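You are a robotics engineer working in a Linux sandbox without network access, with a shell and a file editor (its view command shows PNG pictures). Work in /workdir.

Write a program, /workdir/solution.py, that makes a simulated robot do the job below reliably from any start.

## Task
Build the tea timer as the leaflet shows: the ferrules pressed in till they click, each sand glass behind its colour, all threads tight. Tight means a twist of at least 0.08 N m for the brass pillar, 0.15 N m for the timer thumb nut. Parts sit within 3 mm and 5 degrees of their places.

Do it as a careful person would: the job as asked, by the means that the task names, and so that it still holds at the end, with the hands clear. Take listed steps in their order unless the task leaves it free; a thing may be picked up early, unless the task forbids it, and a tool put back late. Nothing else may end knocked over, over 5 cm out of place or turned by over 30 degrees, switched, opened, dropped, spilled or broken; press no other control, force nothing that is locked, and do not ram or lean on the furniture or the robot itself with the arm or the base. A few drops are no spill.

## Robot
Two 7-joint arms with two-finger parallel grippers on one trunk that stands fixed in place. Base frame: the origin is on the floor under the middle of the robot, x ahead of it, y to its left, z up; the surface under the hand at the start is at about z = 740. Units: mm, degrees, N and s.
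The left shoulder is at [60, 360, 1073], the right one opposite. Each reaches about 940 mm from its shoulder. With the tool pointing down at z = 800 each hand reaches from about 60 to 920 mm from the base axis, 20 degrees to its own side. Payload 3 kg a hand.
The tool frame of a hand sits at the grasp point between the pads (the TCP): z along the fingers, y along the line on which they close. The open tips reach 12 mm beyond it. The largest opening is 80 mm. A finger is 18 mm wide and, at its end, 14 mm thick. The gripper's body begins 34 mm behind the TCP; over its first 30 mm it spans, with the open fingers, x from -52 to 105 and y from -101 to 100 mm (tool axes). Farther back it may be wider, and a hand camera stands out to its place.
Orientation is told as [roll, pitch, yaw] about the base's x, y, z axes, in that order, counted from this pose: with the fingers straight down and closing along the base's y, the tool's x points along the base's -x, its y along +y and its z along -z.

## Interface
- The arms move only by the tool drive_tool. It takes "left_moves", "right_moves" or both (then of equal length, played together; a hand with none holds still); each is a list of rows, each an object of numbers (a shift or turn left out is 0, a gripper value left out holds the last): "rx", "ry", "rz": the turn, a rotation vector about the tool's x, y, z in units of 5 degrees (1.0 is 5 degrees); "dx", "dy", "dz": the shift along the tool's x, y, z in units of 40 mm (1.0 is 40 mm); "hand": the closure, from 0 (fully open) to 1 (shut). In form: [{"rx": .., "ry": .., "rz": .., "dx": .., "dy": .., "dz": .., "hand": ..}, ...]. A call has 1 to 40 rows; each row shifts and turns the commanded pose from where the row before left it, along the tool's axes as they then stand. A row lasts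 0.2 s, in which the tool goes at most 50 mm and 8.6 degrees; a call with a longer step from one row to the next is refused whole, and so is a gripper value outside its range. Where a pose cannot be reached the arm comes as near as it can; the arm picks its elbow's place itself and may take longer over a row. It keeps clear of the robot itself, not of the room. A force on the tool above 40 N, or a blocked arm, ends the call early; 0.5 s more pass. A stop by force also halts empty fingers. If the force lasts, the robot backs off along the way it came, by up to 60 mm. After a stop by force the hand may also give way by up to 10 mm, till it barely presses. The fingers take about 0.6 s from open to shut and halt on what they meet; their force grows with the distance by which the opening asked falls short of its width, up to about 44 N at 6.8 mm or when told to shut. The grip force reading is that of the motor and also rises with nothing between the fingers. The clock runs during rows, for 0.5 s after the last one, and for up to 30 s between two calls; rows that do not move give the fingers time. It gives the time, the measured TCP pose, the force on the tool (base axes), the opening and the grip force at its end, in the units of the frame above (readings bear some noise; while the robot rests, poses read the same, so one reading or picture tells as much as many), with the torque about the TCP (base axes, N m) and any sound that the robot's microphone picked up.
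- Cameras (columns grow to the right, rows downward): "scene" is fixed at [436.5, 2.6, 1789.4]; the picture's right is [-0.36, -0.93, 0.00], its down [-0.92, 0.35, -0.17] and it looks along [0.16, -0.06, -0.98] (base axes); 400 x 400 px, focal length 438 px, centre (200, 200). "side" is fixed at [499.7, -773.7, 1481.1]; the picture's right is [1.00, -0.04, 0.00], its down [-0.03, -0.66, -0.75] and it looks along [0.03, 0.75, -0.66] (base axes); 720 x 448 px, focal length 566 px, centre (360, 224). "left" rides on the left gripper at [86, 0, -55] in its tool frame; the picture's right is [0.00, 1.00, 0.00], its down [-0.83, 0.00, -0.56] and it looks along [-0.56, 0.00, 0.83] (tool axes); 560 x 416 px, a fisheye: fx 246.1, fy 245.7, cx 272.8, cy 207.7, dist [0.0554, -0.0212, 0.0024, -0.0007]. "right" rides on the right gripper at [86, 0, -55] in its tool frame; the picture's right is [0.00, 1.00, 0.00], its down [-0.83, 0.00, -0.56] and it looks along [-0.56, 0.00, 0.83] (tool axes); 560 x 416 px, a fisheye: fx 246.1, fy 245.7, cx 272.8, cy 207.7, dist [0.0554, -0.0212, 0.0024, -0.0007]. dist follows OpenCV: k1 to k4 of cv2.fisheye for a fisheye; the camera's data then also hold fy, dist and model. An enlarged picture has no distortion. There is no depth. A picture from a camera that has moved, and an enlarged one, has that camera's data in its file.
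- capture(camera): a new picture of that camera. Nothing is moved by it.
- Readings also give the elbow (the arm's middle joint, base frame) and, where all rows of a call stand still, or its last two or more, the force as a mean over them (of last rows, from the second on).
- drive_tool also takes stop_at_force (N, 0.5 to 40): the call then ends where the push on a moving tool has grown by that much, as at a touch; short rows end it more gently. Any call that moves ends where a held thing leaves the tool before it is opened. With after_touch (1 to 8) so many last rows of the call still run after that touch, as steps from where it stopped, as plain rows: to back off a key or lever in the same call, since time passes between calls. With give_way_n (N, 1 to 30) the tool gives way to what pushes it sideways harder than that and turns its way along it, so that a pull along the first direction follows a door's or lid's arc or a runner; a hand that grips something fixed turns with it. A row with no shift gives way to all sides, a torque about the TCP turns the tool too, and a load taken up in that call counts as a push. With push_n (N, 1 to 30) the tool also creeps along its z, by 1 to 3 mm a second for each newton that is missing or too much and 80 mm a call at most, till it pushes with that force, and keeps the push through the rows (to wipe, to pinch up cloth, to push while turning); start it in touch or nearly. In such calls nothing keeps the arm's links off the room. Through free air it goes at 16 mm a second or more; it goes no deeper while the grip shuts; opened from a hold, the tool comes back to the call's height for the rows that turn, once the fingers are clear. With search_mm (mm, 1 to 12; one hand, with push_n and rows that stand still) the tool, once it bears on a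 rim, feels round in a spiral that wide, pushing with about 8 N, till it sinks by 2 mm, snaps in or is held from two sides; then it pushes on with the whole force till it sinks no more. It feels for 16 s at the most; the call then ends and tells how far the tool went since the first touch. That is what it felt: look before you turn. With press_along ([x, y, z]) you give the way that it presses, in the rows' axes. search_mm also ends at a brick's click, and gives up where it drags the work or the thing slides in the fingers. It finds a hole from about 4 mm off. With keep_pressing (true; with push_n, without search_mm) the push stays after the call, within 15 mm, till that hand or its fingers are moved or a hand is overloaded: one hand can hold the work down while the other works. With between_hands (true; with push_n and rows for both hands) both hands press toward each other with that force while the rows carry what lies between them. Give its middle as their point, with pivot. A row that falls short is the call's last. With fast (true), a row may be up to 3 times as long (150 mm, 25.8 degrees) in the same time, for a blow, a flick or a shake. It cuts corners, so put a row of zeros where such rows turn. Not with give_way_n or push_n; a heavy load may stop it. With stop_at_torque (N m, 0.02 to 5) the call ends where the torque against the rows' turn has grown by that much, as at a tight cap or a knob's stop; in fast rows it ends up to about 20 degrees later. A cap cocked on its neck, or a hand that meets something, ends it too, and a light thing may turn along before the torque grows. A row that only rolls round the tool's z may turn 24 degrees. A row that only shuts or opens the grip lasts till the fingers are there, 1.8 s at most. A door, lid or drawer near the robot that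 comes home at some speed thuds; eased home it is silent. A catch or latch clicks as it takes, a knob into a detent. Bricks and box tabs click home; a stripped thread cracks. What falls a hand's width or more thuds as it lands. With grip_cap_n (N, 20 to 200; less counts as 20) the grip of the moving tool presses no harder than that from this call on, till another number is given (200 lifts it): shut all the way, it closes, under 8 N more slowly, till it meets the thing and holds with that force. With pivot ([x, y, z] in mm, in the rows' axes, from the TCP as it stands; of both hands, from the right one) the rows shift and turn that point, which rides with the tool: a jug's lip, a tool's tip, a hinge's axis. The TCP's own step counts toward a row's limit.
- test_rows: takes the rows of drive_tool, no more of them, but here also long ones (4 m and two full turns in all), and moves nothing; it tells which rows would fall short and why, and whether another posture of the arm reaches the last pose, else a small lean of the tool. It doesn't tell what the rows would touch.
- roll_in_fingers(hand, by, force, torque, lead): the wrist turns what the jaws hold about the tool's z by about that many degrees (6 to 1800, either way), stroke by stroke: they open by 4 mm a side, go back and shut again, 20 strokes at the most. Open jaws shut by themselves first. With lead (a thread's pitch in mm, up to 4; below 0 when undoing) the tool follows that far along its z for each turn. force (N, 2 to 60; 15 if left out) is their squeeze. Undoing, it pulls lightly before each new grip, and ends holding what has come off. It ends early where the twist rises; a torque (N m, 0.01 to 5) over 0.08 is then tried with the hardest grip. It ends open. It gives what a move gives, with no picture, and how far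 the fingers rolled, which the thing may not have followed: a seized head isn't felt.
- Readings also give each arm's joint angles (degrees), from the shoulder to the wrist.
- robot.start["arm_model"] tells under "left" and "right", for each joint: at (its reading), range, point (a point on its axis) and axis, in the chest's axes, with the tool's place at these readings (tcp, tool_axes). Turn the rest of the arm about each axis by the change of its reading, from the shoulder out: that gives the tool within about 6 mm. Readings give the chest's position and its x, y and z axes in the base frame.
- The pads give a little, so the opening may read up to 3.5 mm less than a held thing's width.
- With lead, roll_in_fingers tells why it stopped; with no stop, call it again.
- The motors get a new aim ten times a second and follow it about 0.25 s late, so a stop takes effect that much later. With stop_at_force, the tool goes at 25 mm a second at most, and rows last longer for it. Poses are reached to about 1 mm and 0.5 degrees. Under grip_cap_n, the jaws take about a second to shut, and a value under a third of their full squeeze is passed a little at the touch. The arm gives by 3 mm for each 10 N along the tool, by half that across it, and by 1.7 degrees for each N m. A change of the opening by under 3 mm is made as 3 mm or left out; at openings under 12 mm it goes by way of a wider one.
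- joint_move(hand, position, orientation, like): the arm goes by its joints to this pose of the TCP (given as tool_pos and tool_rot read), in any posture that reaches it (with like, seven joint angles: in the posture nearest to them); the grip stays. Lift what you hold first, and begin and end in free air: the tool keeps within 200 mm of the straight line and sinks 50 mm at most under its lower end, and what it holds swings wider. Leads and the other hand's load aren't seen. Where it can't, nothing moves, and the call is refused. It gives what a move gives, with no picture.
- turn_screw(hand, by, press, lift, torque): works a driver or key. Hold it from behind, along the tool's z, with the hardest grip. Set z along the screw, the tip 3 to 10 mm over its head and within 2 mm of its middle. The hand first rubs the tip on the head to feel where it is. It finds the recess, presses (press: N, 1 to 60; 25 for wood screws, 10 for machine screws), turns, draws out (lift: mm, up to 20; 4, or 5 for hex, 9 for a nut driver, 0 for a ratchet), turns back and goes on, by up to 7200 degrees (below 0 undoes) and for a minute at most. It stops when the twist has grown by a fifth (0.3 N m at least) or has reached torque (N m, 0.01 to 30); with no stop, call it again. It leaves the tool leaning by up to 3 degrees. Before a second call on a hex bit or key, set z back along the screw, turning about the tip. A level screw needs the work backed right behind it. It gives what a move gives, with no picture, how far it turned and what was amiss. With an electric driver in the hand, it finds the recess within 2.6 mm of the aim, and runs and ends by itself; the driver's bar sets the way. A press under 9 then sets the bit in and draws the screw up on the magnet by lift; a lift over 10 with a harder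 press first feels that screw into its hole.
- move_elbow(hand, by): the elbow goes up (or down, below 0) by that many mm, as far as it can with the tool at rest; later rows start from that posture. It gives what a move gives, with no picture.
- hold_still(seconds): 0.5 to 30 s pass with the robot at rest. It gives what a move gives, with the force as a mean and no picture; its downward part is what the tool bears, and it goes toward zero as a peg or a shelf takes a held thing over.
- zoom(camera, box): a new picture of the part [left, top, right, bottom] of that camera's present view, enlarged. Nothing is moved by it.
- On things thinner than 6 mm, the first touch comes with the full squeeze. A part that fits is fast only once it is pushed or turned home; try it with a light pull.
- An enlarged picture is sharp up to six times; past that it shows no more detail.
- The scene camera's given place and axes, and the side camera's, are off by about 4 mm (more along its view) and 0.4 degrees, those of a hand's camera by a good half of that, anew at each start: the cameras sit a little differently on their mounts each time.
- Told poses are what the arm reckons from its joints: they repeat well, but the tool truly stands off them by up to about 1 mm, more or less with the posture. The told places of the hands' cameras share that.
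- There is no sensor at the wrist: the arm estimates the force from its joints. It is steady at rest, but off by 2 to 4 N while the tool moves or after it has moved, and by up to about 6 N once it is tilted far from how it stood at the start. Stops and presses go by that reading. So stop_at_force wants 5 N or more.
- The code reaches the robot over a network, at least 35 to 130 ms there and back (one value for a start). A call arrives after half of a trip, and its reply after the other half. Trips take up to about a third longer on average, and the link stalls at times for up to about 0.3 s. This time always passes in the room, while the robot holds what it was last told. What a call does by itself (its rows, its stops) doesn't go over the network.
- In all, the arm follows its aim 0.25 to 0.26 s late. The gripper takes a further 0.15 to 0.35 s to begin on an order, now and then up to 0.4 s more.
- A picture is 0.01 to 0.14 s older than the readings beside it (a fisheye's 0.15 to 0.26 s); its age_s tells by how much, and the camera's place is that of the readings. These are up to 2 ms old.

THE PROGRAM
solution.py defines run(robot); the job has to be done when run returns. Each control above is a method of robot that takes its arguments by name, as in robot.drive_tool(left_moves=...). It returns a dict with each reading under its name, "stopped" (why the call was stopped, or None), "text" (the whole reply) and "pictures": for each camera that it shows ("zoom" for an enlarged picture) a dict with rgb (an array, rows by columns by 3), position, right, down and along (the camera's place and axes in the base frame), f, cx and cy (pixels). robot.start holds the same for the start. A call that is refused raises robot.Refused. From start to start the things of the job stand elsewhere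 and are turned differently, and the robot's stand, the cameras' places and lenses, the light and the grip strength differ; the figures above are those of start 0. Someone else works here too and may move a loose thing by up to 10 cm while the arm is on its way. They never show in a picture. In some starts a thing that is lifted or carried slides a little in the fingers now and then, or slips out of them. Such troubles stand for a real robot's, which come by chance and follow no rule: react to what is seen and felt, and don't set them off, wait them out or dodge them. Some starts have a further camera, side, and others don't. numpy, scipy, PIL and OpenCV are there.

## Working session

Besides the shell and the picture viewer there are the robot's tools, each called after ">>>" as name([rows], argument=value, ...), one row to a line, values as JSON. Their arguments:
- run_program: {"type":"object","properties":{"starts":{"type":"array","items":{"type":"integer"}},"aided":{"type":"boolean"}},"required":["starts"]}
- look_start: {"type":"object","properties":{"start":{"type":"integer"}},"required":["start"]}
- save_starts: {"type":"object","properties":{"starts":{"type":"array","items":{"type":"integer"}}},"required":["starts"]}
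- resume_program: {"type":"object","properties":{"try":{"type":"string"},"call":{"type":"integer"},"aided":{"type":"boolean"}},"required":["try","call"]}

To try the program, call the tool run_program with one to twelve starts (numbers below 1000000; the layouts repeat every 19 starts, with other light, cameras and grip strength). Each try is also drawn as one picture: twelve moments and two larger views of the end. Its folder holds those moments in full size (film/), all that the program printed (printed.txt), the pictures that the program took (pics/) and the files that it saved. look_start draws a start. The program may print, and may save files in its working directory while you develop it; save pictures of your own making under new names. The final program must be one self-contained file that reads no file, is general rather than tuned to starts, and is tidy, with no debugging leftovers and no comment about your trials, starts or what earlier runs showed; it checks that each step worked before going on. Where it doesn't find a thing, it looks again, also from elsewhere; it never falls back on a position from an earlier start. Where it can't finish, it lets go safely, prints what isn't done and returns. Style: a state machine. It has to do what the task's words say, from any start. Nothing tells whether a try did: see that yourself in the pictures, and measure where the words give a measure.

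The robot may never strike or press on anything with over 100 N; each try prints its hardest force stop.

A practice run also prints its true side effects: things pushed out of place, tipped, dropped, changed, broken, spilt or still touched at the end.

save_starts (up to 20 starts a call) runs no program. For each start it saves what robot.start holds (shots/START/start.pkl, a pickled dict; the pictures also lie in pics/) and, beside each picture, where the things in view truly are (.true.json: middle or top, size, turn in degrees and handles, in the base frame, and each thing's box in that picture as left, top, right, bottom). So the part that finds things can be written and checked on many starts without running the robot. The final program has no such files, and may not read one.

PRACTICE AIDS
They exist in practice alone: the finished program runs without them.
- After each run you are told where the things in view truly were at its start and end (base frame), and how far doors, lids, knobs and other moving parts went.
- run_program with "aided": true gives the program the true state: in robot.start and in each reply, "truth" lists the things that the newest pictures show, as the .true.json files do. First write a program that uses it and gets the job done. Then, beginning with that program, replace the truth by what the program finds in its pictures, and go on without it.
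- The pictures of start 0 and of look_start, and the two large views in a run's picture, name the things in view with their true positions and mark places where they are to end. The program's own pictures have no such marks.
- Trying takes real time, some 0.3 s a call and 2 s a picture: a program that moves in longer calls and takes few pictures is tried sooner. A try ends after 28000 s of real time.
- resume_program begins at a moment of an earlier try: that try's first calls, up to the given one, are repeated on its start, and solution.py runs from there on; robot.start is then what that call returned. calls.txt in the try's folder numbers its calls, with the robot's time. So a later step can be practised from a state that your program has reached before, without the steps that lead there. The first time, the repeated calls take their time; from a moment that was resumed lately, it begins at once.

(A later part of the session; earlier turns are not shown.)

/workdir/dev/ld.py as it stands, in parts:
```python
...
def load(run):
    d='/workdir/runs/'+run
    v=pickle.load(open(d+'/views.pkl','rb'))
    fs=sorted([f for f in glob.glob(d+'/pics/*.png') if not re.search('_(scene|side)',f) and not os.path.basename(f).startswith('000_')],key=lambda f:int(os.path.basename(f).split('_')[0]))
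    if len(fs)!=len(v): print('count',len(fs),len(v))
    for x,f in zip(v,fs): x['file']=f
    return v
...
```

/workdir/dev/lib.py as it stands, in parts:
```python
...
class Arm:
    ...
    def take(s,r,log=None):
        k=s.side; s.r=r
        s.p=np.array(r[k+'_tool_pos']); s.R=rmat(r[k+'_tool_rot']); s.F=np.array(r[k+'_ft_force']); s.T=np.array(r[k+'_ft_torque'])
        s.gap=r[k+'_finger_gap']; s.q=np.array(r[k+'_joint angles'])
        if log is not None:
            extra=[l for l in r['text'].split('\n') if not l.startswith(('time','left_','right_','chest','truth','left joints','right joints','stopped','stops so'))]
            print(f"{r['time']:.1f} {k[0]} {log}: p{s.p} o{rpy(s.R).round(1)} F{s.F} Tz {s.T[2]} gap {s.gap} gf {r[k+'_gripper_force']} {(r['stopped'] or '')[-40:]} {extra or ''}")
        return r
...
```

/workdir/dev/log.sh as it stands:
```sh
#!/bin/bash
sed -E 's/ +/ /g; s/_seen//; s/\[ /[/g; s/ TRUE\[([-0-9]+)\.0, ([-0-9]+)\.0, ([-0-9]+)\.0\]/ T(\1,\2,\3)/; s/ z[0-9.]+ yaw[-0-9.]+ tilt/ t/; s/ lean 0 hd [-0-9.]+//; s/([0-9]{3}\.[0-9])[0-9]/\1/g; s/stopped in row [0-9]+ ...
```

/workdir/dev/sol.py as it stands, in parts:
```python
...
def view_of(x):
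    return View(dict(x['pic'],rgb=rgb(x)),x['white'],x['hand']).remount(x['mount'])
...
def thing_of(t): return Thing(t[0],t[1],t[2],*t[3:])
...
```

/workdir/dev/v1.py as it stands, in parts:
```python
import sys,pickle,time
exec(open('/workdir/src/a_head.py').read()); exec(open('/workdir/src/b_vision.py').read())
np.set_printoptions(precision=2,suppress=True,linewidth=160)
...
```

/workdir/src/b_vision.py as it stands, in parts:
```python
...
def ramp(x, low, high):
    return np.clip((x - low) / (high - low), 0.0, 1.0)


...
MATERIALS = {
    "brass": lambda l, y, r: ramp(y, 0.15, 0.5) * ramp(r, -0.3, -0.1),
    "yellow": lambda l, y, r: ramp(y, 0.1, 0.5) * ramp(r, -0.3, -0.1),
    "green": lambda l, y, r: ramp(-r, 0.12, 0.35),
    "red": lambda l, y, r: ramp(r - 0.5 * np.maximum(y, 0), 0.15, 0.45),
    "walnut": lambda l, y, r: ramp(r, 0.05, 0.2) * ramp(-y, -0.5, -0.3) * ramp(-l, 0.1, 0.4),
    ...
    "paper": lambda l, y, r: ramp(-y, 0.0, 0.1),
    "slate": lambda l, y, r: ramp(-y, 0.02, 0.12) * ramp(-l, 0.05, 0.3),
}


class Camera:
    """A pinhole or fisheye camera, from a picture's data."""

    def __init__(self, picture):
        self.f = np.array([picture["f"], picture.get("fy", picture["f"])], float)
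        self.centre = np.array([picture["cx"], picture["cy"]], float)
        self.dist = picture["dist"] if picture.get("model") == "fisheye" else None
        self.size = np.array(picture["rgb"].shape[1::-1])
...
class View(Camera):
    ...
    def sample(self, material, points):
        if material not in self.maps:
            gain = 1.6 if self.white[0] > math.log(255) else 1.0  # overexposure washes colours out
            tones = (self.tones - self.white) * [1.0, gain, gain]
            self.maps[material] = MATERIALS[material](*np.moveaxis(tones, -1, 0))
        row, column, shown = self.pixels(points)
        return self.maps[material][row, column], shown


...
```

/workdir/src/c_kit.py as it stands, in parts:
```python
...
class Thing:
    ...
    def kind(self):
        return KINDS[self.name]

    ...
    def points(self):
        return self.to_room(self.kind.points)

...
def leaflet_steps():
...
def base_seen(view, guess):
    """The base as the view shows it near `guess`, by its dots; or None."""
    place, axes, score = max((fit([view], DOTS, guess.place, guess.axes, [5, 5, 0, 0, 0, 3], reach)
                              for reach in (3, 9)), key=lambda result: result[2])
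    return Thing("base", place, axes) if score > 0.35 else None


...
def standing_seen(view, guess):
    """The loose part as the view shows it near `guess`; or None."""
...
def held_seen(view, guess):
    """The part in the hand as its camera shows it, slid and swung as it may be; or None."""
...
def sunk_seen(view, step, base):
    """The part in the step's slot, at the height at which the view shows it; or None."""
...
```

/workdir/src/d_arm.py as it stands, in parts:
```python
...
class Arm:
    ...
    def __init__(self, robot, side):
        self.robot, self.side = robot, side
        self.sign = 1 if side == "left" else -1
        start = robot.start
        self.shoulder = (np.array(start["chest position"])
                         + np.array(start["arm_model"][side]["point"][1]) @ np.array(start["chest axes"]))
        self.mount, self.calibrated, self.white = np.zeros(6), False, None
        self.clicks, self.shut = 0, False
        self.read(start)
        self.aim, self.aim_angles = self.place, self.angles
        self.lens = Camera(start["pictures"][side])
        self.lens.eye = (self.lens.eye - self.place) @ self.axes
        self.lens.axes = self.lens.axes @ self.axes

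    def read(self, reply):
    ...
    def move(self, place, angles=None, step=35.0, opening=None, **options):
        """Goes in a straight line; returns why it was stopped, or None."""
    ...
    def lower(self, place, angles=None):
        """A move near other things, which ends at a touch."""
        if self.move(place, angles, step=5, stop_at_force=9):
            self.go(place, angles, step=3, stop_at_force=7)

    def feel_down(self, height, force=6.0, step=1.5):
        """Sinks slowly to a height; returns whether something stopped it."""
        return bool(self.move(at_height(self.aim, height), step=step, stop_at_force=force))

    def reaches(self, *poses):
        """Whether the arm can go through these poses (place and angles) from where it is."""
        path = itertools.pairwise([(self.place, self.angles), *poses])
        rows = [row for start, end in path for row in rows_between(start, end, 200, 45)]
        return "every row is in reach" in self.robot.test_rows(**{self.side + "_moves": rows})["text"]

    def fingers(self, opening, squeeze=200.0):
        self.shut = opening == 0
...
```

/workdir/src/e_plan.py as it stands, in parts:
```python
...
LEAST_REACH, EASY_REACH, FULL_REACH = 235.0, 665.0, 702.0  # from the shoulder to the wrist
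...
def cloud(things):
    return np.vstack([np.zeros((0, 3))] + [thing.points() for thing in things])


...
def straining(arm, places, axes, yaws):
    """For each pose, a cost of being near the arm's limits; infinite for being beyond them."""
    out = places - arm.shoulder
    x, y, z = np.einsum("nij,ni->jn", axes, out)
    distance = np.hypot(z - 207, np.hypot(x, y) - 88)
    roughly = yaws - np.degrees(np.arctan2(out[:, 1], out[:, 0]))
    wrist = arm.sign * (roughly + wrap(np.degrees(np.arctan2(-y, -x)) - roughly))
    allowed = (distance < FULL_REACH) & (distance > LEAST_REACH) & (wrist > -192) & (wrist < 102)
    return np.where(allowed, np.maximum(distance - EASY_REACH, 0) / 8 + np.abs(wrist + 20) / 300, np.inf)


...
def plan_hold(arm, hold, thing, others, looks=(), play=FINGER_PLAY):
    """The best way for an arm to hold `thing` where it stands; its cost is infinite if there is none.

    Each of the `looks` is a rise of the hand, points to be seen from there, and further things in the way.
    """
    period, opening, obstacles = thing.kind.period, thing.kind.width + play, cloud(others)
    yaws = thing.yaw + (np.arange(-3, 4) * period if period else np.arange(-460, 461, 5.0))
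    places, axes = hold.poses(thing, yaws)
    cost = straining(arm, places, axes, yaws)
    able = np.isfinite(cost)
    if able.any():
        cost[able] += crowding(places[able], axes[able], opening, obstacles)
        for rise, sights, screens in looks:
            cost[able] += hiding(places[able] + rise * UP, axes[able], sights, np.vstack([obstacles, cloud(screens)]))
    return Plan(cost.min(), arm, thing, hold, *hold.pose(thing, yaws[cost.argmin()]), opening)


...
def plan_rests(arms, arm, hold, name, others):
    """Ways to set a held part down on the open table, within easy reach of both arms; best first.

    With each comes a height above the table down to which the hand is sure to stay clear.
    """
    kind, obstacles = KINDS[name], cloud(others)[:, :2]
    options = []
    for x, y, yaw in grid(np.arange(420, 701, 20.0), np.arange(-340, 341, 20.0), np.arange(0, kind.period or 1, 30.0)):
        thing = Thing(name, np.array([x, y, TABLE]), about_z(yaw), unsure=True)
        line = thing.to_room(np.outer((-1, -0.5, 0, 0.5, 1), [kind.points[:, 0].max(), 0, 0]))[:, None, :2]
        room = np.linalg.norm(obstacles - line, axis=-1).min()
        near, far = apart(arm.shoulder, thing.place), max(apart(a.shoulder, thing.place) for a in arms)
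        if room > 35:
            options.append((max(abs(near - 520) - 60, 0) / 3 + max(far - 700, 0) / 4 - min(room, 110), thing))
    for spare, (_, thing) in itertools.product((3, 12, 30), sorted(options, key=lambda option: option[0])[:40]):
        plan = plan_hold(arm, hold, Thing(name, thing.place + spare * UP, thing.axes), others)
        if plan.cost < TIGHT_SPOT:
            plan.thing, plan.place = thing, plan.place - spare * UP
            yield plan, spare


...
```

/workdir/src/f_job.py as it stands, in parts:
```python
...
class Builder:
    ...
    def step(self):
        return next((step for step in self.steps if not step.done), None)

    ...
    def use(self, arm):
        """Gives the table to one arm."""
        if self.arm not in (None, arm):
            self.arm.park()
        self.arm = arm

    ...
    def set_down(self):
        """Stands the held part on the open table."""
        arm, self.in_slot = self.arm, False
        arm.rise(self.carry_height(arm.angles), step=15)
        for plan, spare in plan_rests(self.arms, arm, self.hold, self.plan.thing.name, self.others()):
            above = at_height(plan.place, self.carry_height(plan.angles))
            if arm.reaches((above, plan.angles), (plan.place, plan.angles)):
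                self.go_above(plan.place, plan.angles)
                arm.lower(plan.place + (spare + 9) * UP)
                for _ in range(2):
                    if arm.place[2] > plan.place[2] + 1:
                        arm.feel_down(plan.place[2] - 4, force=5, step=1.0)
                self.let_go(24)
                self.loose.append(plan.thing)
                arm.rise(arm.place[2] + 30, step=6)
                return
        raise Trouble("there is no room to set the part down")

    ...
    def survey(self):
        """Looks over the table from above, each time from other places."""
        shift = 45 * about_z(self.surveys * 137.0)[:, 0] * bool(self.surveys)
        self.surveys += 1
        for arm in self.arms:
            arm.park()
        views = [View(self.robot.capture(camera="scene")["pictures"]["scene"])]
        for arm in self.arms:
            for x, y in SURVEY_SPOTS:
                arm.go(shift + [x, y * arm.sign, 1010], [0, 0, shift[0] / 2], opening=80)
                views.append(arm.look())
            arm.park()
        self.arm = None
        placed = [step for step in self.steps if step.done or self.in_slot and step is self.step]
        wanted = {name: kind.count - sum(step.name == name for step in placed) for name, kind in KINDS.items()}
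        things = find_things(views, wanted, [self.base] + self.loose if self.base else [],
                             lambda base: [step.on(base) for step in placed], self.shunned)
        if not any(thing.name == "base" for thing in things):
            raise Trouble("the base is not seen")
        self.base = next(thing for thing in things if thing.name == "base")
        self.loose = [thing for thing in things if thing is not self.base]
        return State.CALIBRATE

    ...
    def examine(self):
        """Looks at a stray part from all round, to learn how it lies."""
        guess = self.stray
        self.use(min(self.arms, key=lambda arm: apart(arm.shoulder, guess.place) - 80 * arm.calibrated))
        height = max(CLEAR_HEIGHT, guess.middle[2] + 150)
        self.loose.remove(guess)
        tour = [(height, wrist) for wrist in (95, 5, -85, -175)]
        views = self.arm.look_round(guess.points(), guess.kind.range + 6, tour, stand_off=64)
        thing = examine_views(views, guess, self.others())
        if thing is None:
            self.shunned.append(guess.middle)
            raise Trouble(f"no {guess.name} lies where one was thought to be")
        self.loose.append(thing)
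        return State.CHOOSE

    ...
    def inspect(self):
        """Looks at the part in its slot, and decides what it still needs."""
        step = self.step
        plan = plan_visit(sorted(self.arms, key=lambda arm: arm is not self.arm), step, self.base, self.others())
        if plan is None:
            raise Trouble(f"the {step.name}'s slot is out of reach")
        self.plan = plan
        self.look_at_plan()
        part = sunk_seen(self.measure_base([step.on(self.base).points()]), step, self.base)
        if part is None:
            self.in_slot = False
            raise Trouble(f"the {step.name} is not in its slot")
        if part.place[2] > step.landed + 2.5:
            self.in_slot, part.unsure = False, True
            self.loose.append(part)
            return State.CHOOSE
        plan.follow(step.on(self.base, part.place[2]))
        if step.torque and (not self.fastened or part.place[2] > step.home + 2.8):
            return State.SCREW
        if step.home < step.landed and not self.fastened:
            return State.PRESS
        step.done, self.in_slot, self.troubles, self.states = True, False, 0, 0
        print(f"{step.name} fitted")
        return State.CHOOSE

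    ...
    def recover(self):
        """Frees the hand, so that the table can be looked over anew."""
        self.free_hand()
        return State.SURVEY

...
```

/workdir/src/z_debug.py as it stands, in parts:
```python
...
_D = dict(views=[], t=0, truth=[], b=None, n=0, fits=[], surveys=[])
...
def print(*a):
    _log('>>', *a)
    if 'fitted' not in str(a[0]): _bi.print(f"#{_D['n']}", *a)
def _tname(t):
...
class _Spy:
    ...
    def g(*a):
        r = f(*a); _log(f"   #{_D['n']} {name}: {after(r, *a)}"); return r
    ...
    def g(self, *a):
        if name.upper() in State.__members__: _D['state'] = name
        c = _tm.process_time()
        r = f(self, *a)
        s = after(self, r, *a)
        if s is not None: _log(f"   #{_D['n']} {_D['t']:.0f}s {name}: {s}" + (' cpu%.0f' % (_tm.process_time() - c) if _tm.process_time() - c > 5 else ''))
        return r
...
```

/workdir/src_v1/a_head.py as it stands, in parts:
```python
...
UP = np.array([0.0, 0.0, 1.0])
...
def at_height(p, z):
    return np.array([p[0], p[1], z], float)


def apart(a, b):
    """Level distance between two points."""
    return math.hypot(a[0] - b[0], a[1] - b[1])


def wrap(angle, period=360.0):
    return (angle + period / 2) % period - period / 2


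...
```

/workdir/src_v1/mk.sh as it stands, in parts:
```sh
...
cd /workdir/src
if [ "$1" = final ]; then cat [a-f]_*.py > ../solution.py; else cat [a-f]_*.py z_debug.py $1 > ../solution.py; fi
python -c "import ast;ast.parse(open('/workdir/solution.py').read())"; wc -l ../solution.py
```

```bash
cd /workdir/src; cat > ../dev/sub.py <<'E'
def sub(f,a,b):
    f='/workdir/src/'+f; s=open(f).read(); assert s.count(a)==1,(f,a,s.count(a)); open(f,'w').write(s.replace(a,b))
E
python - <<'E'
exec(open('/workdir/dev/sub.py').read())
sub('b_vision.py','''    "slate": lambda l, y, r: ramp(-y, 0.02, 0.12) * ramp(-l, 0.05, 0.3),
}
''','''    "slate": lambda l, y, r: ramp(-y, 0.02, 0.12) * ramp(-l, 0.05, 0.3),
}
# Where a picture is so overexposed that the table is plain white, even walnut is only a pale tint.
BLEACHED = MATERIALS | {
    "walnut": lambda l, y, r: ramp(y, 0.06, 0.18) * ramp(-y, -0.8, -0.55) * ramp(r, -0.15, -0.05),
}


def overexposed(white):
    return white is not None and white[0] > math.log(255)
''')
sub('b_vision.py','''            gain = 1.6 if self.white[0] > math.log(255) else 1.0  # overexposure washes colours out
            tones = (self.tones - self.white) * [1.0, gain, gain]
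            self.maps[material] = MATERIALS[material](*np.moveaxis(tones, -1, 0))
''','''            gain = 1.6 if overexposed(self.white) else 1.0
            rules = BLEACHED if overexposed(self.white) and self.white[1] < 0.02 else MATERIALS
            tones = (self.tones - self.white) * [1.0, gain, gain]
            self.maps[material] = rules[material](*np.moveaxis(tones, -1, 0))
''')
sub('d_arm.py','''        self.clicks, self.shut = 0, False
''','''        self.clicks, self.shut = 0, False
        self.setbacks = []  # the places and yaws at which something went wrong in the present step
''')
sub('d_arm.py','''        return bool(self.move(at_height(self.aim, height), step=step, stop_at_force=force))
''','''        return bool(self.move(at_height(self.aim, height), step=step, stop_at_force=force))

    def land(self, height):
        """Sinks till the hand is stopped at about this height, or twice at the same greater one."""
        before = math.inf
        while height + 1.5 < self.place[2] < before - 1:
            before = self.place[2]
            self.feel_down(height - 3)
''')
sub('e_plan.py','''    return np.vstack([np.zeros((0, 3))] + [thing.points() for thing in things])
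''','''    """Points of the room that things take. What lies under a raised part counts too: a hand cannot come down to it."""
    return np.vstack([np.zeros((0, 3))] + [
        thing.points() - depth * UP for thing in things
        for depth in np.arange(0, max(thing.place[2] - 770, 1) if thing.kind.grip else 1, 14.0)])
''')
sub('e_plan.py','''    """For each pose, a cost of being near the arm's limits; infinite for being beyond them."""
''','''    """For each pose, a cost of being near the arm's limits or like one that failed; infinite beyond the limits."""
''')
sub('e_plan.py','''    return np.where(allowed, np.maximum(distance - EASY_REACH, 0) / 8 + np.abs(wrist + 20) / 300, np.inf)
''','''    cost = np.maximum(distance - EASY_REACH, 0) / 8 + np.abs(wrist + 20) / 300
    for place, yaw in arm.setbacks:
        cost += 12 * (np.linalg.norm((places - place)[:, :2], axis=1) < 25) * (np.abs(wrap(yaws - yaw)) < 25)
    return np.where(allowed, cost, np.inf)
''')
sub('e_plan.py','''    cost = straining(arm, places, axes, yaws)
    able = np.isfinite(cost)
''','''    cost = straining(arm, places, axes, yaws) + 3 * overexposed(arm.white)
    able = np.isfinite(cost)
''')
sub('e_plan.py','''    """Ways to set a held part down on the open table, within easy reach of both arms; best first.

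    With each comes a height above the table down to which the hand is sure to stay clear.
    """
''','''    """Ways to set a held part down on the open table, within easy reach of both arms; best first."""
''')
sub('e_plan.py','''            yield plan, spare
''','''            yield plan
''')
sub('f_job.py','''        for plan, spare in plan_rests(''','''        for plan in plan_rests(''')
sub('f_job.py','''                arm.lower(plan.place + (spare + 9) * UP)
                for _ in range(2):
                    if arm.place[2] > plan.place[2] + 1:
                        arm.feel_down(plan.place[2] - 4, force=5, step=1.0)
''','''                arm.lower(plan.place + 42 * UP)
                arm.land(plan.place[2] - 1)
''')
sub('f_job.py','''            for _ in range(2):
                if arm.place[2] > bottom + 2:
                    arm.feel_down(bottom - 3)
''','''            arm.land(bottom)
''')
sub('f_job.py','''        self.use(min(self.arms, key=lambda arm: apart(arm.shoulder, guess.place) - 80 * arm.calibrated))
''','''        self.use(min(self.arms, key=lambda arm: apart(arm.shoulder, guess.place)
                     - 80 * arm.calibrated + 200 * overexposed(arm.white)))
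''')
sub('f_job.py','''        """Frees the hand, so that the table can be looked over anew."""
''','''        """Notes where it went wrong and frees the hand, so that the table can be looked over anew."""
        if self.arm is not None:
            self.arm.setbacks.append((self.arm.aim, self.arm.aim_angles[2]))
''')
sub('f_job.py','''        print(f"{step.name} fitted")
''','''        for arm in self.arms:
            arm.setbacks.clear()
        print(f"{step.name} fitted")
''')
sub('z_debug.py','''_bi.print(f"#{_D['n']}", *a)''','''_bi.print(f"#{_D['n']}", str(a[0])[:70])''')
E
cd ..; src/mk.sh; python dev/p1.py 2>&1 | cut -c1-150 | tail -22
cat > dev/w3.py <<'E'
exec(open('/workdir/dev/sol.py').read())
X={x['n']:x for x in load('018_start7')}
for n in (503,526):
    x=X[n]; g=thing_of(x['target']); r=standing_seen(view_of(x),g); print(n,r and (r.place,r.yaw))
x=X[536]; v=view_of(x); g=Thing('bar',v.hand[0]+v.hand[1]@x['hold'][0],v.hand[1]@x['hold'][1]); r=held_seen(v,g); print(r and (r.place-g.place,r.lean))
x=X[548]; v=view_of(x); b=[thing_of(t) for t in x['things'] if t[0]=='base'][0]; r=sunk_seen(v,leaflet_steps()[8],base_seen(v,b)); print(r and r.place)
E
python dev/w3.py
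```

```text
1764 ../solution.py
0 d[467, 675] leaf[950.  60.] p:r0 p:r0 f:r28 f:l12 f:l28 g:l1 y:l0 r:l0 b:r4 n:l2 n:r2 1.0s
1 d[515, 641] leaf[970. -80.] p:r0 p:r0 f:r28 f:r12 f:l29 g:l1 y:l1 r:l1 b:r4 n:r2 n:r3 0.9s
2 d[727, 805] leaf[990. -60.] p:r2 p:r0 f:r28 f:r12 f:r28 g:l9t22 y:l6t12 r:l2 b:r4 n:r5 n:l2 0.7s
3 d[606, 653] leaf[910.  80.] p:r0 p:r0 f:r28 f:r12 f:l29 g:l0 y:l0 r:l1 b:r4 n:r2 n:r2 0.8s
4 d[636, 794] leaf[ 900. -100.] p:r0 p:r0 f:r28 f:r12 f:r28 g:l2 y:r4t12 r:l9t12 b:r4 n:r2 n:r2 0.8s
5 d[736, 786] leaf[ 950. -180.] MOVE ('right', 94, array([-12., -24.]), -30.0, np.float64(6.0)) 5.1s
   p:r2 p:r0 f:r29 f:r12 f:l29 g:l9t12 y:l8t22 r:l3 b:r4 n:r4 n:l21 5.7s
6 d[722, 793] leaf[1000.  -80.] p:r0 p:r2 f:r28 f:r12 f:r20t-12 g:l6t12 y:l5 r:l3 b:r4 n:r2 n:r4 1.0s
7 d[718, 637] leaf[920.  80.] p:r2 p:l2 f:l28 f:l12 f:r28 g:l1 y:l0 r:l1 b:l4 n:l2 n:l2 1.0s
8 d[755, 645] leaf[990. 120.] p:r0 p:r7t12 f:l28 f:l12 f:l29 g:l0 y:l1 r:l1 b:l4 n:r2 n:l16t22 0.8s
9 d[593, 463] leaf[ 960. -100.] p:r0 p:r1 f:r28 f:l12 f:l28 g:l1 y:l0 r:l0 b:r4 n:r2 n:r2 0.9s
10 d[736, 711] leaf[990. -80.] p:r0 p:r4t12 f:r28 f:l12 f:l29 g:l1 y:l0 r:l1 b:r4 n:r2 n:r6t12 0.9s
11 d[478, 598] leaf[890. -60.] p:r0 p:r0 f:r28 f:r12 f:l29 g:l1 y:l1 r:l1 b:r4 n:r2 n:r3 0.8s
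12 d[691, 643] leaf[1030.   40.] p:r4 p:r5t12 f:l28 f:l12 f:l28 g:l1 y:l0 r:l0 b:r4 n:l2 n:r2 1.0s
13 d[751, 702] leaf[940.  60.] p:r0 p:r5t12 f:r28 f:r12 f:l30 g:l1 y:l0 r:l0 b:r4 n:r2 n:l2 0.9s
14 d[710, 749] leaf[950.   0.] p:r0 p:r3 f:r28 f:r12 f:l29 g:l1 y:l1 r:l1 b:r4 n:r2 n:r6 0.8s
15 d[567, 575] leaf[920.  40.] p:r0 p:r0 f:r28 f:r12 f:l29 g:l0 y:l1 r:l1 b:r4 n:r2 n:r2 1.1s
16 d[579, 678] leaf[920.  80.] p:r0 p:r0 f:l28 f:l12 f:r28 g:l1 y:l0 r:l1 b:r4 n:l2 n:l2 1.2s
17 d[775, 820] leaf[1050.   20.] MOVE ('right', 98, array([-84., -24.]), 0.0, np.float64(6.0)) 2.0s
   p:r1 p:r3 f:r29 f:l14 f:l28 g:l5t12 y:l7 r:l6t12 b:r4 n:r7 n:l10 2.3s
18 d[668, 849] leaf[ 980. -120.] p:r0 p:r0 f:r28 f:r12 f:r29 g:r4t12 y:r1 r:r8t12 b:r4 n:r2 n:r2 0.7s
503 (array([433.48, -16.56, 739.97]), 163.844728550209)
526 (array([433.66, -16.66, 739.59]), 163.8956668407795)
(array([ 0.22, -0.25,  0.02]), 0.4728009102699862)
[635.03  76.12 843.67]
```

>>> run_program(starts=[8,5,7,42,44,48,56,51], aided=true)

```text
start 8: the program ran to its end; ended at 1849 s after 856 calls; force stops 0; side effects: none; picture: runs/019_start8/film.png
truly, at the start (base frame, mm): timer base middle [654.0, 107.0, 756.0], turned 2.0 degrees; green sand glass middle [739.0, 290.0, 791.0], turned -66.0 degrees; yellow sand glass middle [761.0, 240.0, 791.0], turned -66.0 degrees; red sand glass middle [717.0, 341.0, 791.0], turned -66.0 degrees; walnut bar middle [543.0, -144.0, 747.0], turned -72.0 degrees; brass pillar middle [758.0, -180.0, 804.0], turned -75.0 degrees; timer thumb nut middle [823.0, 40.0, 748.0], turned -120.0 degrees; brass pillar middle [778.0, -257.0, 804.0], turned -75.0 degrees; timer thumb nut middle [723.0, -53.0, 748.0], turned 69.0 degrees; brass ferrule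 middle [482.0, 145.0, 749.0], turned 80.0 degrees; brass ferrule middle [580.0, 256.0, 749.0], turned 2.0 degrees; brass ferrule middle [647.0, 208.0, 749.0], turned -99.0 degrees; glass holder middle [739.0, 290.0, 752.0], turned -66.0 degrees; caddy middle [500.0, -830.0, 775.0], turned 0.0 degrees
truly, at the end (base frame, mm): timer base middle [653.0, 106.0, 756.0], turned 2.0 degrees; green sand glass middle [616.0, 110.0, 804.0], turned -24.0 degrees; yellow sand glass middle [653.0, 112.0, 804.0], turned -13.0 degrees; red sand glass middle [690.0, 113.0, 804.0], turned -34.0 degrees; walnut bar middle [652.0, 112.0, 852.0], turned 2.0 degrees; brass pillar middle [575.0, 108.0, 816.0], turned -67.0 degrees; timer thumb nut middle [731.0, 115.0, 867.0], turned 134.0 degrees; brass pillar middle [731.0, 115.0, 816.0], turned -60.0 degrees; timer thumb nut middle [575.0, 108.0, 867.0], turned 81.0 degrees; brass ferrule middle [653.0, 112.0, 764.0], turned 161.0 degrees; brass ferrule middle [616.0, 110.0, 764.0], turned 60.0 degrees; brass ferrule middle [690.0, 113.0, 764.0], turned 58.0 degrees; caddy middle [500.0, -830.0, 775.0], turned 0.0 degrees
#200 grasp: the ferrule is not in the fingers
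#248 grasp: the part slipped out of the left hand
#554 inspect: the nut is not in its slot
#743 insert: the nut does not go into its slot
#747 recover: the part slipped out of the left hand
#853 the tea timer is built
#856 END t=1849 undone 0 surveys 5 mem 261MB

start 5: the program ran to its end; ended at 1671 s after 586 calls; force stops 2, the hardest at 45 N; side effects: none; picture: runs/019_start5/film.png
truly, at the start (base frame, mm): timer base middle [729.0, -53.0, 756.0], turned -176.0 degrees; green sand glass middle [835.0, 159.0, 791.0], turned -67.0 degrees; yellow sand glass middle [856.0, 108.0, 791.0], turned -67.0 degrees; red sand glass middle [814.0, 210.0, 791.0], turned -67.0 degrees; walnut bar middle [505.0, -193.0, 747.0], turned 2.0 degrees; brass pillar middle [728.0, -207.0, 804.0], turned -51.0 degrees; timer thumb nut middle [583.0, -67.0, 748.0], turned -97.0 degrees; brass pillar middle [779.0, -269.0, 804.0], turned -51.0 degrees; timer thumb nut middle [543.0, -23.0, 748.0], turned 167.0 degrees; brass ferrule middle [644.0, 40.0, 749.0], turned -113.0 degrees; brass ferrule middle [609.0, 105.0, 749.0], turned -87.0 degrees; brass ferrule middle [551.0, 248.0, 749.0], turned 74.0 degrees; pillar board middle [754.0, -238.0, 750.0], turned -51.0 degrees; glass holder middle [835.0, 159.0, 752.0], turned -67.0 degrees; leaflet middle [955.0, -191.0, 873.0], turned -88.0 degrees
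truly, at the end (base frame, mm): timer base middle [727.0, -57.0, 756.0], turned 132.0 degrees; green sand glass middle [747.0, -89.0, 804.0], turned -64.0 degrees; yellow sand glass middle [723.0, -61.0, 804.0], turned -116.0 degrees; red sand glass middle [699.0, -33.0, 804.0], turned -94.0 degrees; walnut bar middle [723.0, -61.0, 852.0], turned -48.0 degrees; brass pillar middle [671.0, -2.0, 816.0], turned -39.0 degrees; timer thumb nut middle [775.0, -119.0, 867.0], turned 126.0 degrees; brass pillar middle [775.0, -119.0, 816.0], turned -15.0 degrees; timer thumb nut middle [671.0, -2.0, 867.0], turned 136.0 degrees; brass ferrule middle [698.0, -33.0, 764.0], turned 2.0 degrees; brass ferrule middle [748.0, -88.0, 764.0], turned 5.0 degrees; brass ferrule middle [723.0, -61.0, 764.0], turned 28.0 degrees
#233 grasp: the ferrule is not in the fingers
#505 screw: the nut does not get tight
#583 the tea timer is built
#586 END t=1671 undone 0 surveys 4 mem 246MB

start 7: the program ran to its end; ended at 1802 s after 908 calls; force stops 2, the hardest at 43 N; side effects: none; picture: runs/019_start7/film.png
truly, at the start (base frame, mm): timer base middle [630.0, 76.0, 756.0], turned -86.0 degrees; green sand glass middle [661.0, 369.0, 791.0], turned -104.0 degrees; yellow sand glass middle [648.0, 315.0, 791.0], turned -104.0 degrees; red sand glass middle [674.0, 422.0, 791.0], turned -104.0 degrees; walnut bar middle [433.0, -17.0, 747.0], turned -16.0 degrees; brass pillar middle [751.0, 18.0, 804.0], turned -102.0 degrees; timer thumb nut middle [641.0, 246.0, 748.0], turned -75.0 degrees; brass pillar middle [734.0, -61.0, 804.0], turned -102.0 degrees; timer thumb nut middle [489.0, 101.0, 748.0], turned -17.0 degrees; brass ferrule middle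 [478.0, 161.0, 749.0], turned -46.0 degrees; brass ferrule middle [521.0, 265.0, 749.0], turned 124.0 degrees; brass ferrule middle [468.0, 358.0, 749.0], turned -89.0 degrees; pillar board middle [742.0, -21.0, 750.0], turned -102.0 degrees; leaflet middle [919.0, 50.0, 873.0], turned -91.0 degrees; glass holder middle [661.0, 369.0, 752.0], turned -104.0 degrees
truly, at the end (base frame, mm): timer base middle [629.0, 75.0, 756.0], turned -86.0 degrees; green sand glass middle [633.0, 113.0, 804.0], turned -110.0 degrees; yellow sand glass middle [635.0, 75.0, 804.0], turned -155.0 degrees; red sand glass middle [637.0, 39.0, 804.0], turned -164.0 degrees; walnut bar middle [636.0, 76.0, 852.0], turned 94.0 degrees; brass pillar middle [641.0, -2.0, 816.0], turned -143.0 degrees; timer thumb nut middle [641.0, 246.0, 748.0], turned -75.0 degrees; brass pillar middle [629.0, 154.0, 816.0], turned -87.0 degrees; timer thumb nut middle [489.0, 101.0, 748.0], turned -17.0 degrees; brass ferrule middle [632.0, 113.0, 764.0], turned 149.0 degrees; brass ferrule middle [635.0, 76.0, 764.0], turned 108.0 degrees; brass ferrule middle [638.0, 39.0, 764.0], turned -6.0 degrees; caddy middle [450.0, -780.0, 775.0], turned 0.0 degrees; glass holder middle [661.0, 369.0, 752.0], turned -104.0 degrees; honey middle [420.0, -865.0, 768.0], turned -20.0 degrees; brown tray middle [615.0, -810.0, 750.0], turned -90.0 degrees
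#124 grasp: the pillar is not in the fingers
#213 grasp: the part slipped out of the right hand
#513 examine: no bar lies where one was thought to be
#550 examine: no bar lies where one was thought to be
#586 examine: no bar lies where one was thought to be
#623 examine: no bar lies where one was thought to be
#666 rescue: the left arm was stopped: stopped in row 4 (left hand): the fo
#716 examine: no bar lies where one was thought to be
#745 rescue: the left arm was stopped: stopped in row 3 (left hand): the fo
#783 examine: no nut lies where one was thought to be
#819 examine: no bar lies where one was thought to be
#869 examine: no bar lies where one was thought to be
#905 examine: no bar lies where one was thought to be
#905 not done: bar, nut, nut
#908 END t=1802 undone 3 surveys 13 mem 281MB

start 42: the program ran to its end; ended at 1501 s after 581 calls; force stops 2, the hardest at 40 N; side effects: none; picture: runs/019_start42/film.png
truly, at the start (base frame, mm): timer base middle [663.0, -157.0, 756.0], turned -73.0 degrees; green sand glass middle [716.0, 118.0, 791.0], turned -74.0 degrees; yellow sand glass middle [732.0, 65.0, 791.0], turned -74.0 degrees; red sand glass middle [701.0, 171.0, 791.0], turned -74.0 degrees; walnut bar middle [368.0, -299.0, 747.0], turned 75.0 degrees; brass pillar middle [650.0, -355.0, 804.0], turned -54.0 degrees; timer thumb nut middle [409.0, -11.0, 748.0], turned -93.0 degrees; brass pillar middle [698.0, -420.0, 804.0], turned -54.0 degrees; timer thumb nut middle [547.0, -285.0, 748.0], turned 169.0 degrees; brass ferrule middle [466.0, 0.0, 749.0], turned -61.0 degrees; brass ferrule middle [583.0, 24.0, 749.0], turned 6.0 degrees; brass ferrule middle [604.0, 104.0, 749.0], turned -68.0 degrees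; glass holder middle [716.0, 118.0, 752.0], turned -74.0 degrees; pillar board middle [674.0, -387.0, 750.0], turned -54.0 degrees; leaflet middle [896.0, -93.0, 873.0], turned -88.0 degrees
truly, at the end (base frame, mm): timer base middle [663.0, -157.0, 756.0], turned -73.0 degrees; green sand glass middle [658.0, -120.0, 804.0], turned -98.0 degrees; yellow sand glass middle [669.0, -155.0, 804.0], turned -26.0 degrees; red sand glass middle [680.0, -190.0, 804.0], turned -86.0 degrees; walnut bar middle [669.0, -154.0, 852.0], turned 107.0 degrees; brass pillar middle [692.0, -230.0, 816.0], turned -42.0 degrees; timer thumb nut middle [646.0, -80.0, 867.0], turned -124.0 degrees; brass pillar middle [646.0, -80.0, 816.0], turned 2.0 degrees; timer thumb nut middle [692.0, -230.0, 867.0], turned 162.0 degrees; brass ferrule middle [680.0, -190.0, 764.0], turned -53.0 degrees; brass ferrule middle [658.0, -120.0, 764.0], turned -134.0 degrees; brass ferrule middle [669.0, -155.0, 764.0], turned -40.0 degrees; pillar board middle [674.0, -387.0, 750.0], turned -54.0 degrees
#156 grasp: the part slipped out of the right hand
#283 align: the part slipped out of the right hand
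#578 the tea timer is built
#581 END t=1501 undone 0 surveys 3 mem 246MB

start 44: the program ran to its end; ended at 1224 s after 457 calls; force stops 2, the hardest at 44 N; side effects: none; picture: runs/019_start44/film.png
truly, at the start (base frame, mm): timer base middle [723.0, -75.0, 756.0], turned 76.0 degrees; green sand glass middle [719.0, 157.0, 791.0], turned -98.0 degrees; yellow sand glass middle [711.0, 103.0, 791.0], turned -98.0 degrees; red sand glass middle [726.0, 212.0, 791.0], turned -98.0 degrees; walnut bar middle [526.0, -196.0, 747.0], turned -50.0 degrees; brass pillar middle [764.0, -242.0, 804.0], turned -74.0 degrees; timer thumb nut middle [636.0, -215.0, 748.0], turned 168.0 degrees; brass pillar middle [786.0, -319.0, 804.0], turned -74.0 degrees; timer thumb nut middle [621.0, -405.0, 748.0], turned 90.0 degrees; brass ferrule middle [534.0, -39.0, 749.0], turned -128.0 degrees; brass ferrule middle [603.0, 100.0, 749.0], turned -82.0 degrees; brass ferrule middle [565.0, 174.0, 749.0], turned 155.0 degrees; glass holder middle [719.0, 157.0, 752.0], turned -98.0 degrees; pillar board middle [775.0, -280.0, 750.0], turned -74.0 degrees
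truly, at the end (base frame, mm): timer base middle [721.0, -74.0, 756.0], turned 77.0 degrees; green sand glass middle [706.0, -109.0, 804.0], turned -95.0 degrees; yellow sand glass middle [715.0, -73.0, 804.0], turned -166.0 degrees; red sand glass middle [723.0, -37.0, 804.0], turned -171.0 degrees; walnut bar middle [714.0, -73.0, 852.0], turned 76.0 degrees; brass pillar middle [697.0, -149.0, 816.0], turned -128.0 degrees; timer thumb nut middle [733.0, 3.0, 867.0], turned -167.0 degrees; brass pillar middle [733.0, 3.0, 816.0], turned -53.0 degrees; timer thumb nut middle [697.0, -149.0, 867.0], turned -176.0 degrees; brass ferrule middle [706.0, -109.0, 764.0], turned -81.0 degrees; brass ferrule middle [723.0, -37.0, 764.0], turned 160.0 degrees; brass ferrule middle [715.0, -73.0, 764.0], turned -158.0 degrees
#454 the tea timer is built
#457 END t=1224 undone 0 surveys 1 mem 230MB

start 48: the program ran to its end; ended at 1747 s after 643 calls; force stops 1, the hardest at 40 N; side effects: none; picture: runs/019_start48/film.png
truly, at the start (base frame, mm): timer base middle [687.0, 25.0, 756.0], turned -10.0 degrees; green sand glass middle [776.0, 250.0, 791.0], turned -107.0 degrees; yellow sand glass middle [760.0, 198.0, 791.0], turned -107.0 degrees; red sand glass middle [793.0, 303.0, 791.0], turned -107.0 degrees; walnut bar middle [701.0, -208.0, 747.0], turned 88.0 degrees; brass pillar middle [807.0, -217.0, 804.0], turned -105.0 degrees; timer thumb nut middle [627.0, -308.0, 748.0], turned -117.0 degrees; brass pillar middle [786.0, -294.0, 804.0], turned -105.0 degrees; timer thumb nut middle [598.0, -210.0, 748.0], turned 31.0 degrees; brass ferrule middle [657.0, 141.0, 749.0], turned -118.0 degrees; brass ferrule middle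 [543.0, 186.0, 749.0], turned -78.0 degrees; brass ferrule middle [667.0, 219.0, 749.0], turned 57.0 degrees; pillar board middle [797.0, -255.0, 750.0], turned -105.0 degrees; glass holder middle [776.0, 250.0, 752.0], turned -107.0 degrees
truly, at the end (base frame, mm): timer base middle [686.0, 26.0, 756.0], turned -9.0 degrees; green sand glass middle [650.0, 38.0, 804.0], turned -32.0 degrees; yellow sand glass middle [687.0, 32.0, 804.0], turned -72.0 degrees; red sand glass middle [723.0, 27.0, 804.0], turned 84.0 degrees; walnut bar middle [687.0, 33.0, 852.0], turned -9.0 degrees; brass pillar middle [764.0, 20.0, 816.0], turned -104.0 degrees; timer thumb nut middle [610.0, 45.0, 867.0], turned -110.0 degrees; brass pillar middle [610.0, 45.0, 816.0], turned -75.0 degrees; timer thumb nut middle [764.0, 20.0, 867.0], turned 83.0 degrees; brass ferrule middle [724.0, 26.0, 764.0], turned 127.0 degrees; brass ferrule middle [651.0, 38.0, 764.0], turned -128.0 degrees; brass ferrule middle [687.0, 32.0, 764.0], turned 112.0 degrees
#557 screw: the nut does not get tight
#640 the tea timer is built
#643 END t=1747 undone 0 surveys 2 mem 231MB

start 56: the program ran to its end; ended at 1472 s after 612 calls; force stops 0; side effects: none; picture: runs/019_start56/film.png
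truly, at the start (base frame, mm): timer base middle [706.0, -190.0, 756.0], turned 24.0 degrees; green sand glass middle [731.0, 56.0, 791.0], turned -98.0 degrees; yellow sand glass middle [723.0, 1.0, 791.0], turned -98.0 degrees; red sand glass middle [738.0, 110.0, 791.0], turned -98.0 degrees; walnut bar middle [517.0, -366.0, 747.0], turned -98.0 degrees; brass pillar middle [795.0, -327.0, 804.0], turned -86.0 degrees; timer thumb nut middle [512.0, -100.0, 748.0], turned 172.0 degrees; brass pillar middle [801.0, -407.0, 804.0], turned -86.0 degrees; timer thumb nut middle [620.0, -41.0, 748.0], turned 141.0 degrees; brass ferrule middle [609.0, 38.0, 749.0], turned 124.0 degrees; brass ferrule middle [519.0, -6.0, 749.0], turned -64.0 degrees; brass ferrule middle [497.0, 135.0, 749.0], turned 116.0 degrees; glass holder middle [731.0, 56.0, 752.0], turned -98.0 degrees; pillar board middle [798.0, -367.0, 750.0], turned -86.0 degrees
truly, at the end (base frame, mm): timer base middle [704.0, -189.0, 756.0], turned 24.0 degrees; green sand glass middle [668.0, -198.0, 804.0], turned 41.0 degrees; yellow sand glass middle [703.0, -183.0, 804.0], turned -118.0 degrees; red sand glass middle [736.0, -168.0, 804.0], turned -89.0 degrees; walnut bar middle [702.0, -183.0, 852.0], turned -156.0 degrees; brass pillar middle [631.0, -215.0, 816.0], turned -97.0 degrees; timer thumb nut middle [773.0, -151.0, 867.0], turned 123.0 degrees; brass pillar middle [773.0, -151.0, 816.0], turned -67.0 degrees; timer thumb nut middle [631.0, -215.0, 867.0], turned 47.0 degrees; brass ferrule middle [736.0, -168.0, 764.0], turned -98.0 degrees; brass ferrule middle [702.0, -183.0, 764.0], turned -66.0 degrees; brass ferrule middle [668.0, -198.0, 764.0], turned 95.0 degrees
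#386 grasp: the part slipped out of the right hand
#533 grasp: the part slipped out of the right hand
#609 the tea timer is built
#612 END t=1472 undone 0 surveys 3 mem 234MB

start 51: the program ran to its end; ended at 1356 s after 515 calls; force stops 0; side effects: none; picture: runs/019_start51/film.png
truly, at the start (base frame, mm): timer base middle [689.0, 50.0, 756.0], turned 75.0 degrees; green sand glass middle [651.0, 321.0, 791.0], turned -81.0 degrees; yellow sand glass middle [659.0, 267.0, 791.0], turned -81.0 degrees; red sand glass middle [642.0, 375.0, 791.0], turned -81.0 degrees; walnut bar middle [501.0, -267.0, 747.0], turned -101.0 degrees; brass pillar middle [656.0, -114.0, 804.0], turned -98.0 degrees; timer thumb nut middle [503.0, -62.0, 748.0], turned 113.0 degrees; brass pillar middle [645.0, -194.0, 804.0], turned -98.0 degrees; timer thumb nut middle [540.0, 43.0, 748.0], turned 58.0 degrees; brass ferrule middle [488.0, 217.0, 749.0], turned -61.0 degrees; brass ferrule middle [437.0, 226.0, 749.0], turned -79.0 degrees; brass ferrule middle [680.0, 198.0, 749.0], turned -89.0 degrees; pillar board middle [650.0, -154.0, 750.0], turned -98.0 degrees; glass holder middle [651.0, 321.0, 752.0], turned -81.0 degrees; leaflet middle [934.0, 51.0, 873.0], turned -88.0 degrees
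truly, at the end (base frame, mm): timer base middle [688.0, 53.0, 756.0], turned 75.0 degrees; green sand glass middle [672.0, 18.0, 804.0], turned -122.0 degrees; yellow sand glass middle [682.0, 54.0, 804.0], turned -156.0 degrees; red sand glass middle [692.0, 89.0, 804.0], turned -170.0 degrees; walnut bar middle [682.0, 53.0, 852.0], turned -105.0 degrees; brass pillar middle [662.0, -21.0, 816.0], turned -52.0 degrees; timer thumb nut middle [662.0, -21.0, 867.0], turned 147.0 degrees; brass pillar middle [702.0, 129.0, 816.0], turned -75.0 degrees; timer thumb nut middle [702.0, 129.0, 867.0], turned -17.0 degrees; brass ferrule middle [673.0, 18.0, 764.0], turned 23.0 degrees; brass ferrule middle [682.0, 54.0, 764.0], turned -44.0 degrees; brass ferrule middle [691.0, 90.0, 764.0], turned 55.0 degrees; caddy middle [450.0, -830.0, 775.0], turned 0.0 degrees; glass holder middle [651.0, 321.0, 752.0], turned -81.0 degrees
#124 grasp: the pillar is not in the fingers
#512 the tea timer is built
#515 END t=1356 undone 0 surveys 2 mem 247MB
```

```bash
cd /workdir; dev/log.sh 019_start7 | cut -c1-190 | awk '/choose: bar/,/#55[0-9]/' | head -30; echo; dev/log.sh 019_start5 | cut -c1-170 | awk '/#48[0-9]/,/#58[0-9]/' | grep -v "base: " | head -50
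```

```text
 #472 1002s choose: bar 0 right cost 4 angles [0. 0. -16.68] open 50
 #475 base: [629.1 74.71] -85.82 sc0.80 T(629,75,756) z740.0 yaw-86.
 #479 standing: bar mid[433.1 -16.78 747.8] z740.3 T(433,-17,747) t0 sc0.95
 #487 glasses: True [1.0, 1.0, 1.0]
 #489 held: foot [0.04 0. 12.75] -> [1.58 0.02 14.78] turn [0. 0.01 0.04] gap 35.7 mid[564.6 68.61 908.3] sc0.60,0.76 T(565,70,910) t0
 #493 1035s bring: miss [0.59 -0.18 0.39] off [-0.59 -0.18] lean 0.3
 #495 1041s insert: INSPECT
 #500 base: [629.4 74.86] -86.05 sc0.86 T(629,75,756) z740.0 yaw-86.
 #500 sunk: bar mid[635.4 75.62 855.7] z848.2 T(636,76,852) t0 sc0.86
 #500 1046s inspect: CHOOSE right
 #500 1046s choose: EXAMINE
 #513 examine_views: None sc0.66 T(636,76,852) t0
>> examine: no bar lies where one was thought to be
 #537 1106s survey: base(629,75) nut(489,103) nut(641,249) board(743,-18) leafl(920,40) holde(661,372) bar(631,76,866,l10?) cpu14
 #537 1106s calibrate: CHOOSE
 #537 1106s choose: EXAMINE
 #550 examine_views: None sc0.65 T(636,76,852) t0

 #486 held: foot [-0.13 -0. 16.17] -> [0.14 0.59 16.26] turn [-0.08 0.37 -0. ] gap 21.0 mid[782.6 -111.1 911.4] sc0.82,0.62 T(782,-112,911) t1
 #491 1013s bring: miss [-0.27 -0.2 0.56] off [0.28 -0.2 ] lean 0.1
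 #492 1015 drive p[780.8, -112.0, 881.3] F[0.8, -0.2, 0.4] gap 21.0 TOUCH row 8 
 #493 1016s insert: INSPECT
 #498 sunk: nut mid[781.7 -111.7 872.8] z864.3 T(781,-112,873) t0 sc0.90
 #498 1020s inspect: SCREW right
 #502 1087 roll_ p[780.2, -113.2, 876.2] F[0.6, 1.0, -2.1] gap 34.2 920.0 
 #503 1148 roll_ p[779.9, -113.8, 872.7] F[0.9, -1.0, -1.6] gap 34.0 900.0 
 #504 1216 roll_ p[779.5, -113.8, 871.2] F[1.9, -0.8, -0.7] gap 33.4 900.0 
 #505 1288 roll_ p[779.4, -114.3, 871.0] F[1.8, -1.4, -1.1] gap 34.2 910.0 
>> screw: the nut does not get tight
 #531 1323s survey: base(729,-55) nut(542,-23) board(752,-238) holde(837,156) leafl(960,-180) cpu9
 #531 1323s calibrate: INSPECT
 #535 sunk: nut mid[780.1 -114.5 867.1] z858.6 T(780,-115,867) t0 sc0.90
 #535 1337s inspect: SCREW right
 #539 1410 roll_ p[779.0, -114.9, 873.8] F[1.0, -1.3, -1.7] gap 33.4 758.0 
 #540 1452 roll_ p[782.6, -119.9, 873.0] F[1.0, -1.7, -1.5] gap 33.8 377.0 TIGHT 
 #545 sunk: nut mid[776.1 -118.1 866.9] z858.5 T(775,-119,867) t0 sc0.85
>> nut fitted
 #545 1457s inspect: CHOOSE right
 #545 1457s choose: nut 78.0 left cost 2 angles [0. 0. -45.] open 35
 #550 standing: nut mid[544.5 -22.33 748.5 ] z740.0 T(543,-23,748) t0 sc0.83
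 #560 held: foot [-0.27 0. 15.9 ] -> [0.24 0.68 16.19] turn [-0.08 0.23 -0. ] gap 21.2 mid[672.0 -1.07 911.2] sc0.65,0.72 T(671,-1,911) t1
 #565 1487s bring: miss [-0.62 -0.14 0.29] off [0.62 -0.14] lean 0.1
 #566 1489 drive p[671.1, -2.9, 880.8] F[-3.3, 0.3, 1.2] gap 21.2 TOUCH row 8 
 #567 1490s insert: INSPECT
 #572 sunk: nut mid[672.3 -2.99 872.5] z864.1 T(671,-3,873) t0 sc0.98
 #572 1494s inspect: SCREW left
 #576 1563 roll_ p[670.4, -2.7, 876.7] F[0.6, -1.7, -0.8] gap 34.4 1080.0 
 #577 1624 roll_ p[670.8, -2.6, 874.0] F[-1.2, -2.0, -0.3] gap 34.2 900.0 
 #578 1660 roll_ p[671.4, -2.1, 873.9] F[-1.2, -0.9, 1.0] gap 33.8 225.0 TIGHT 
```

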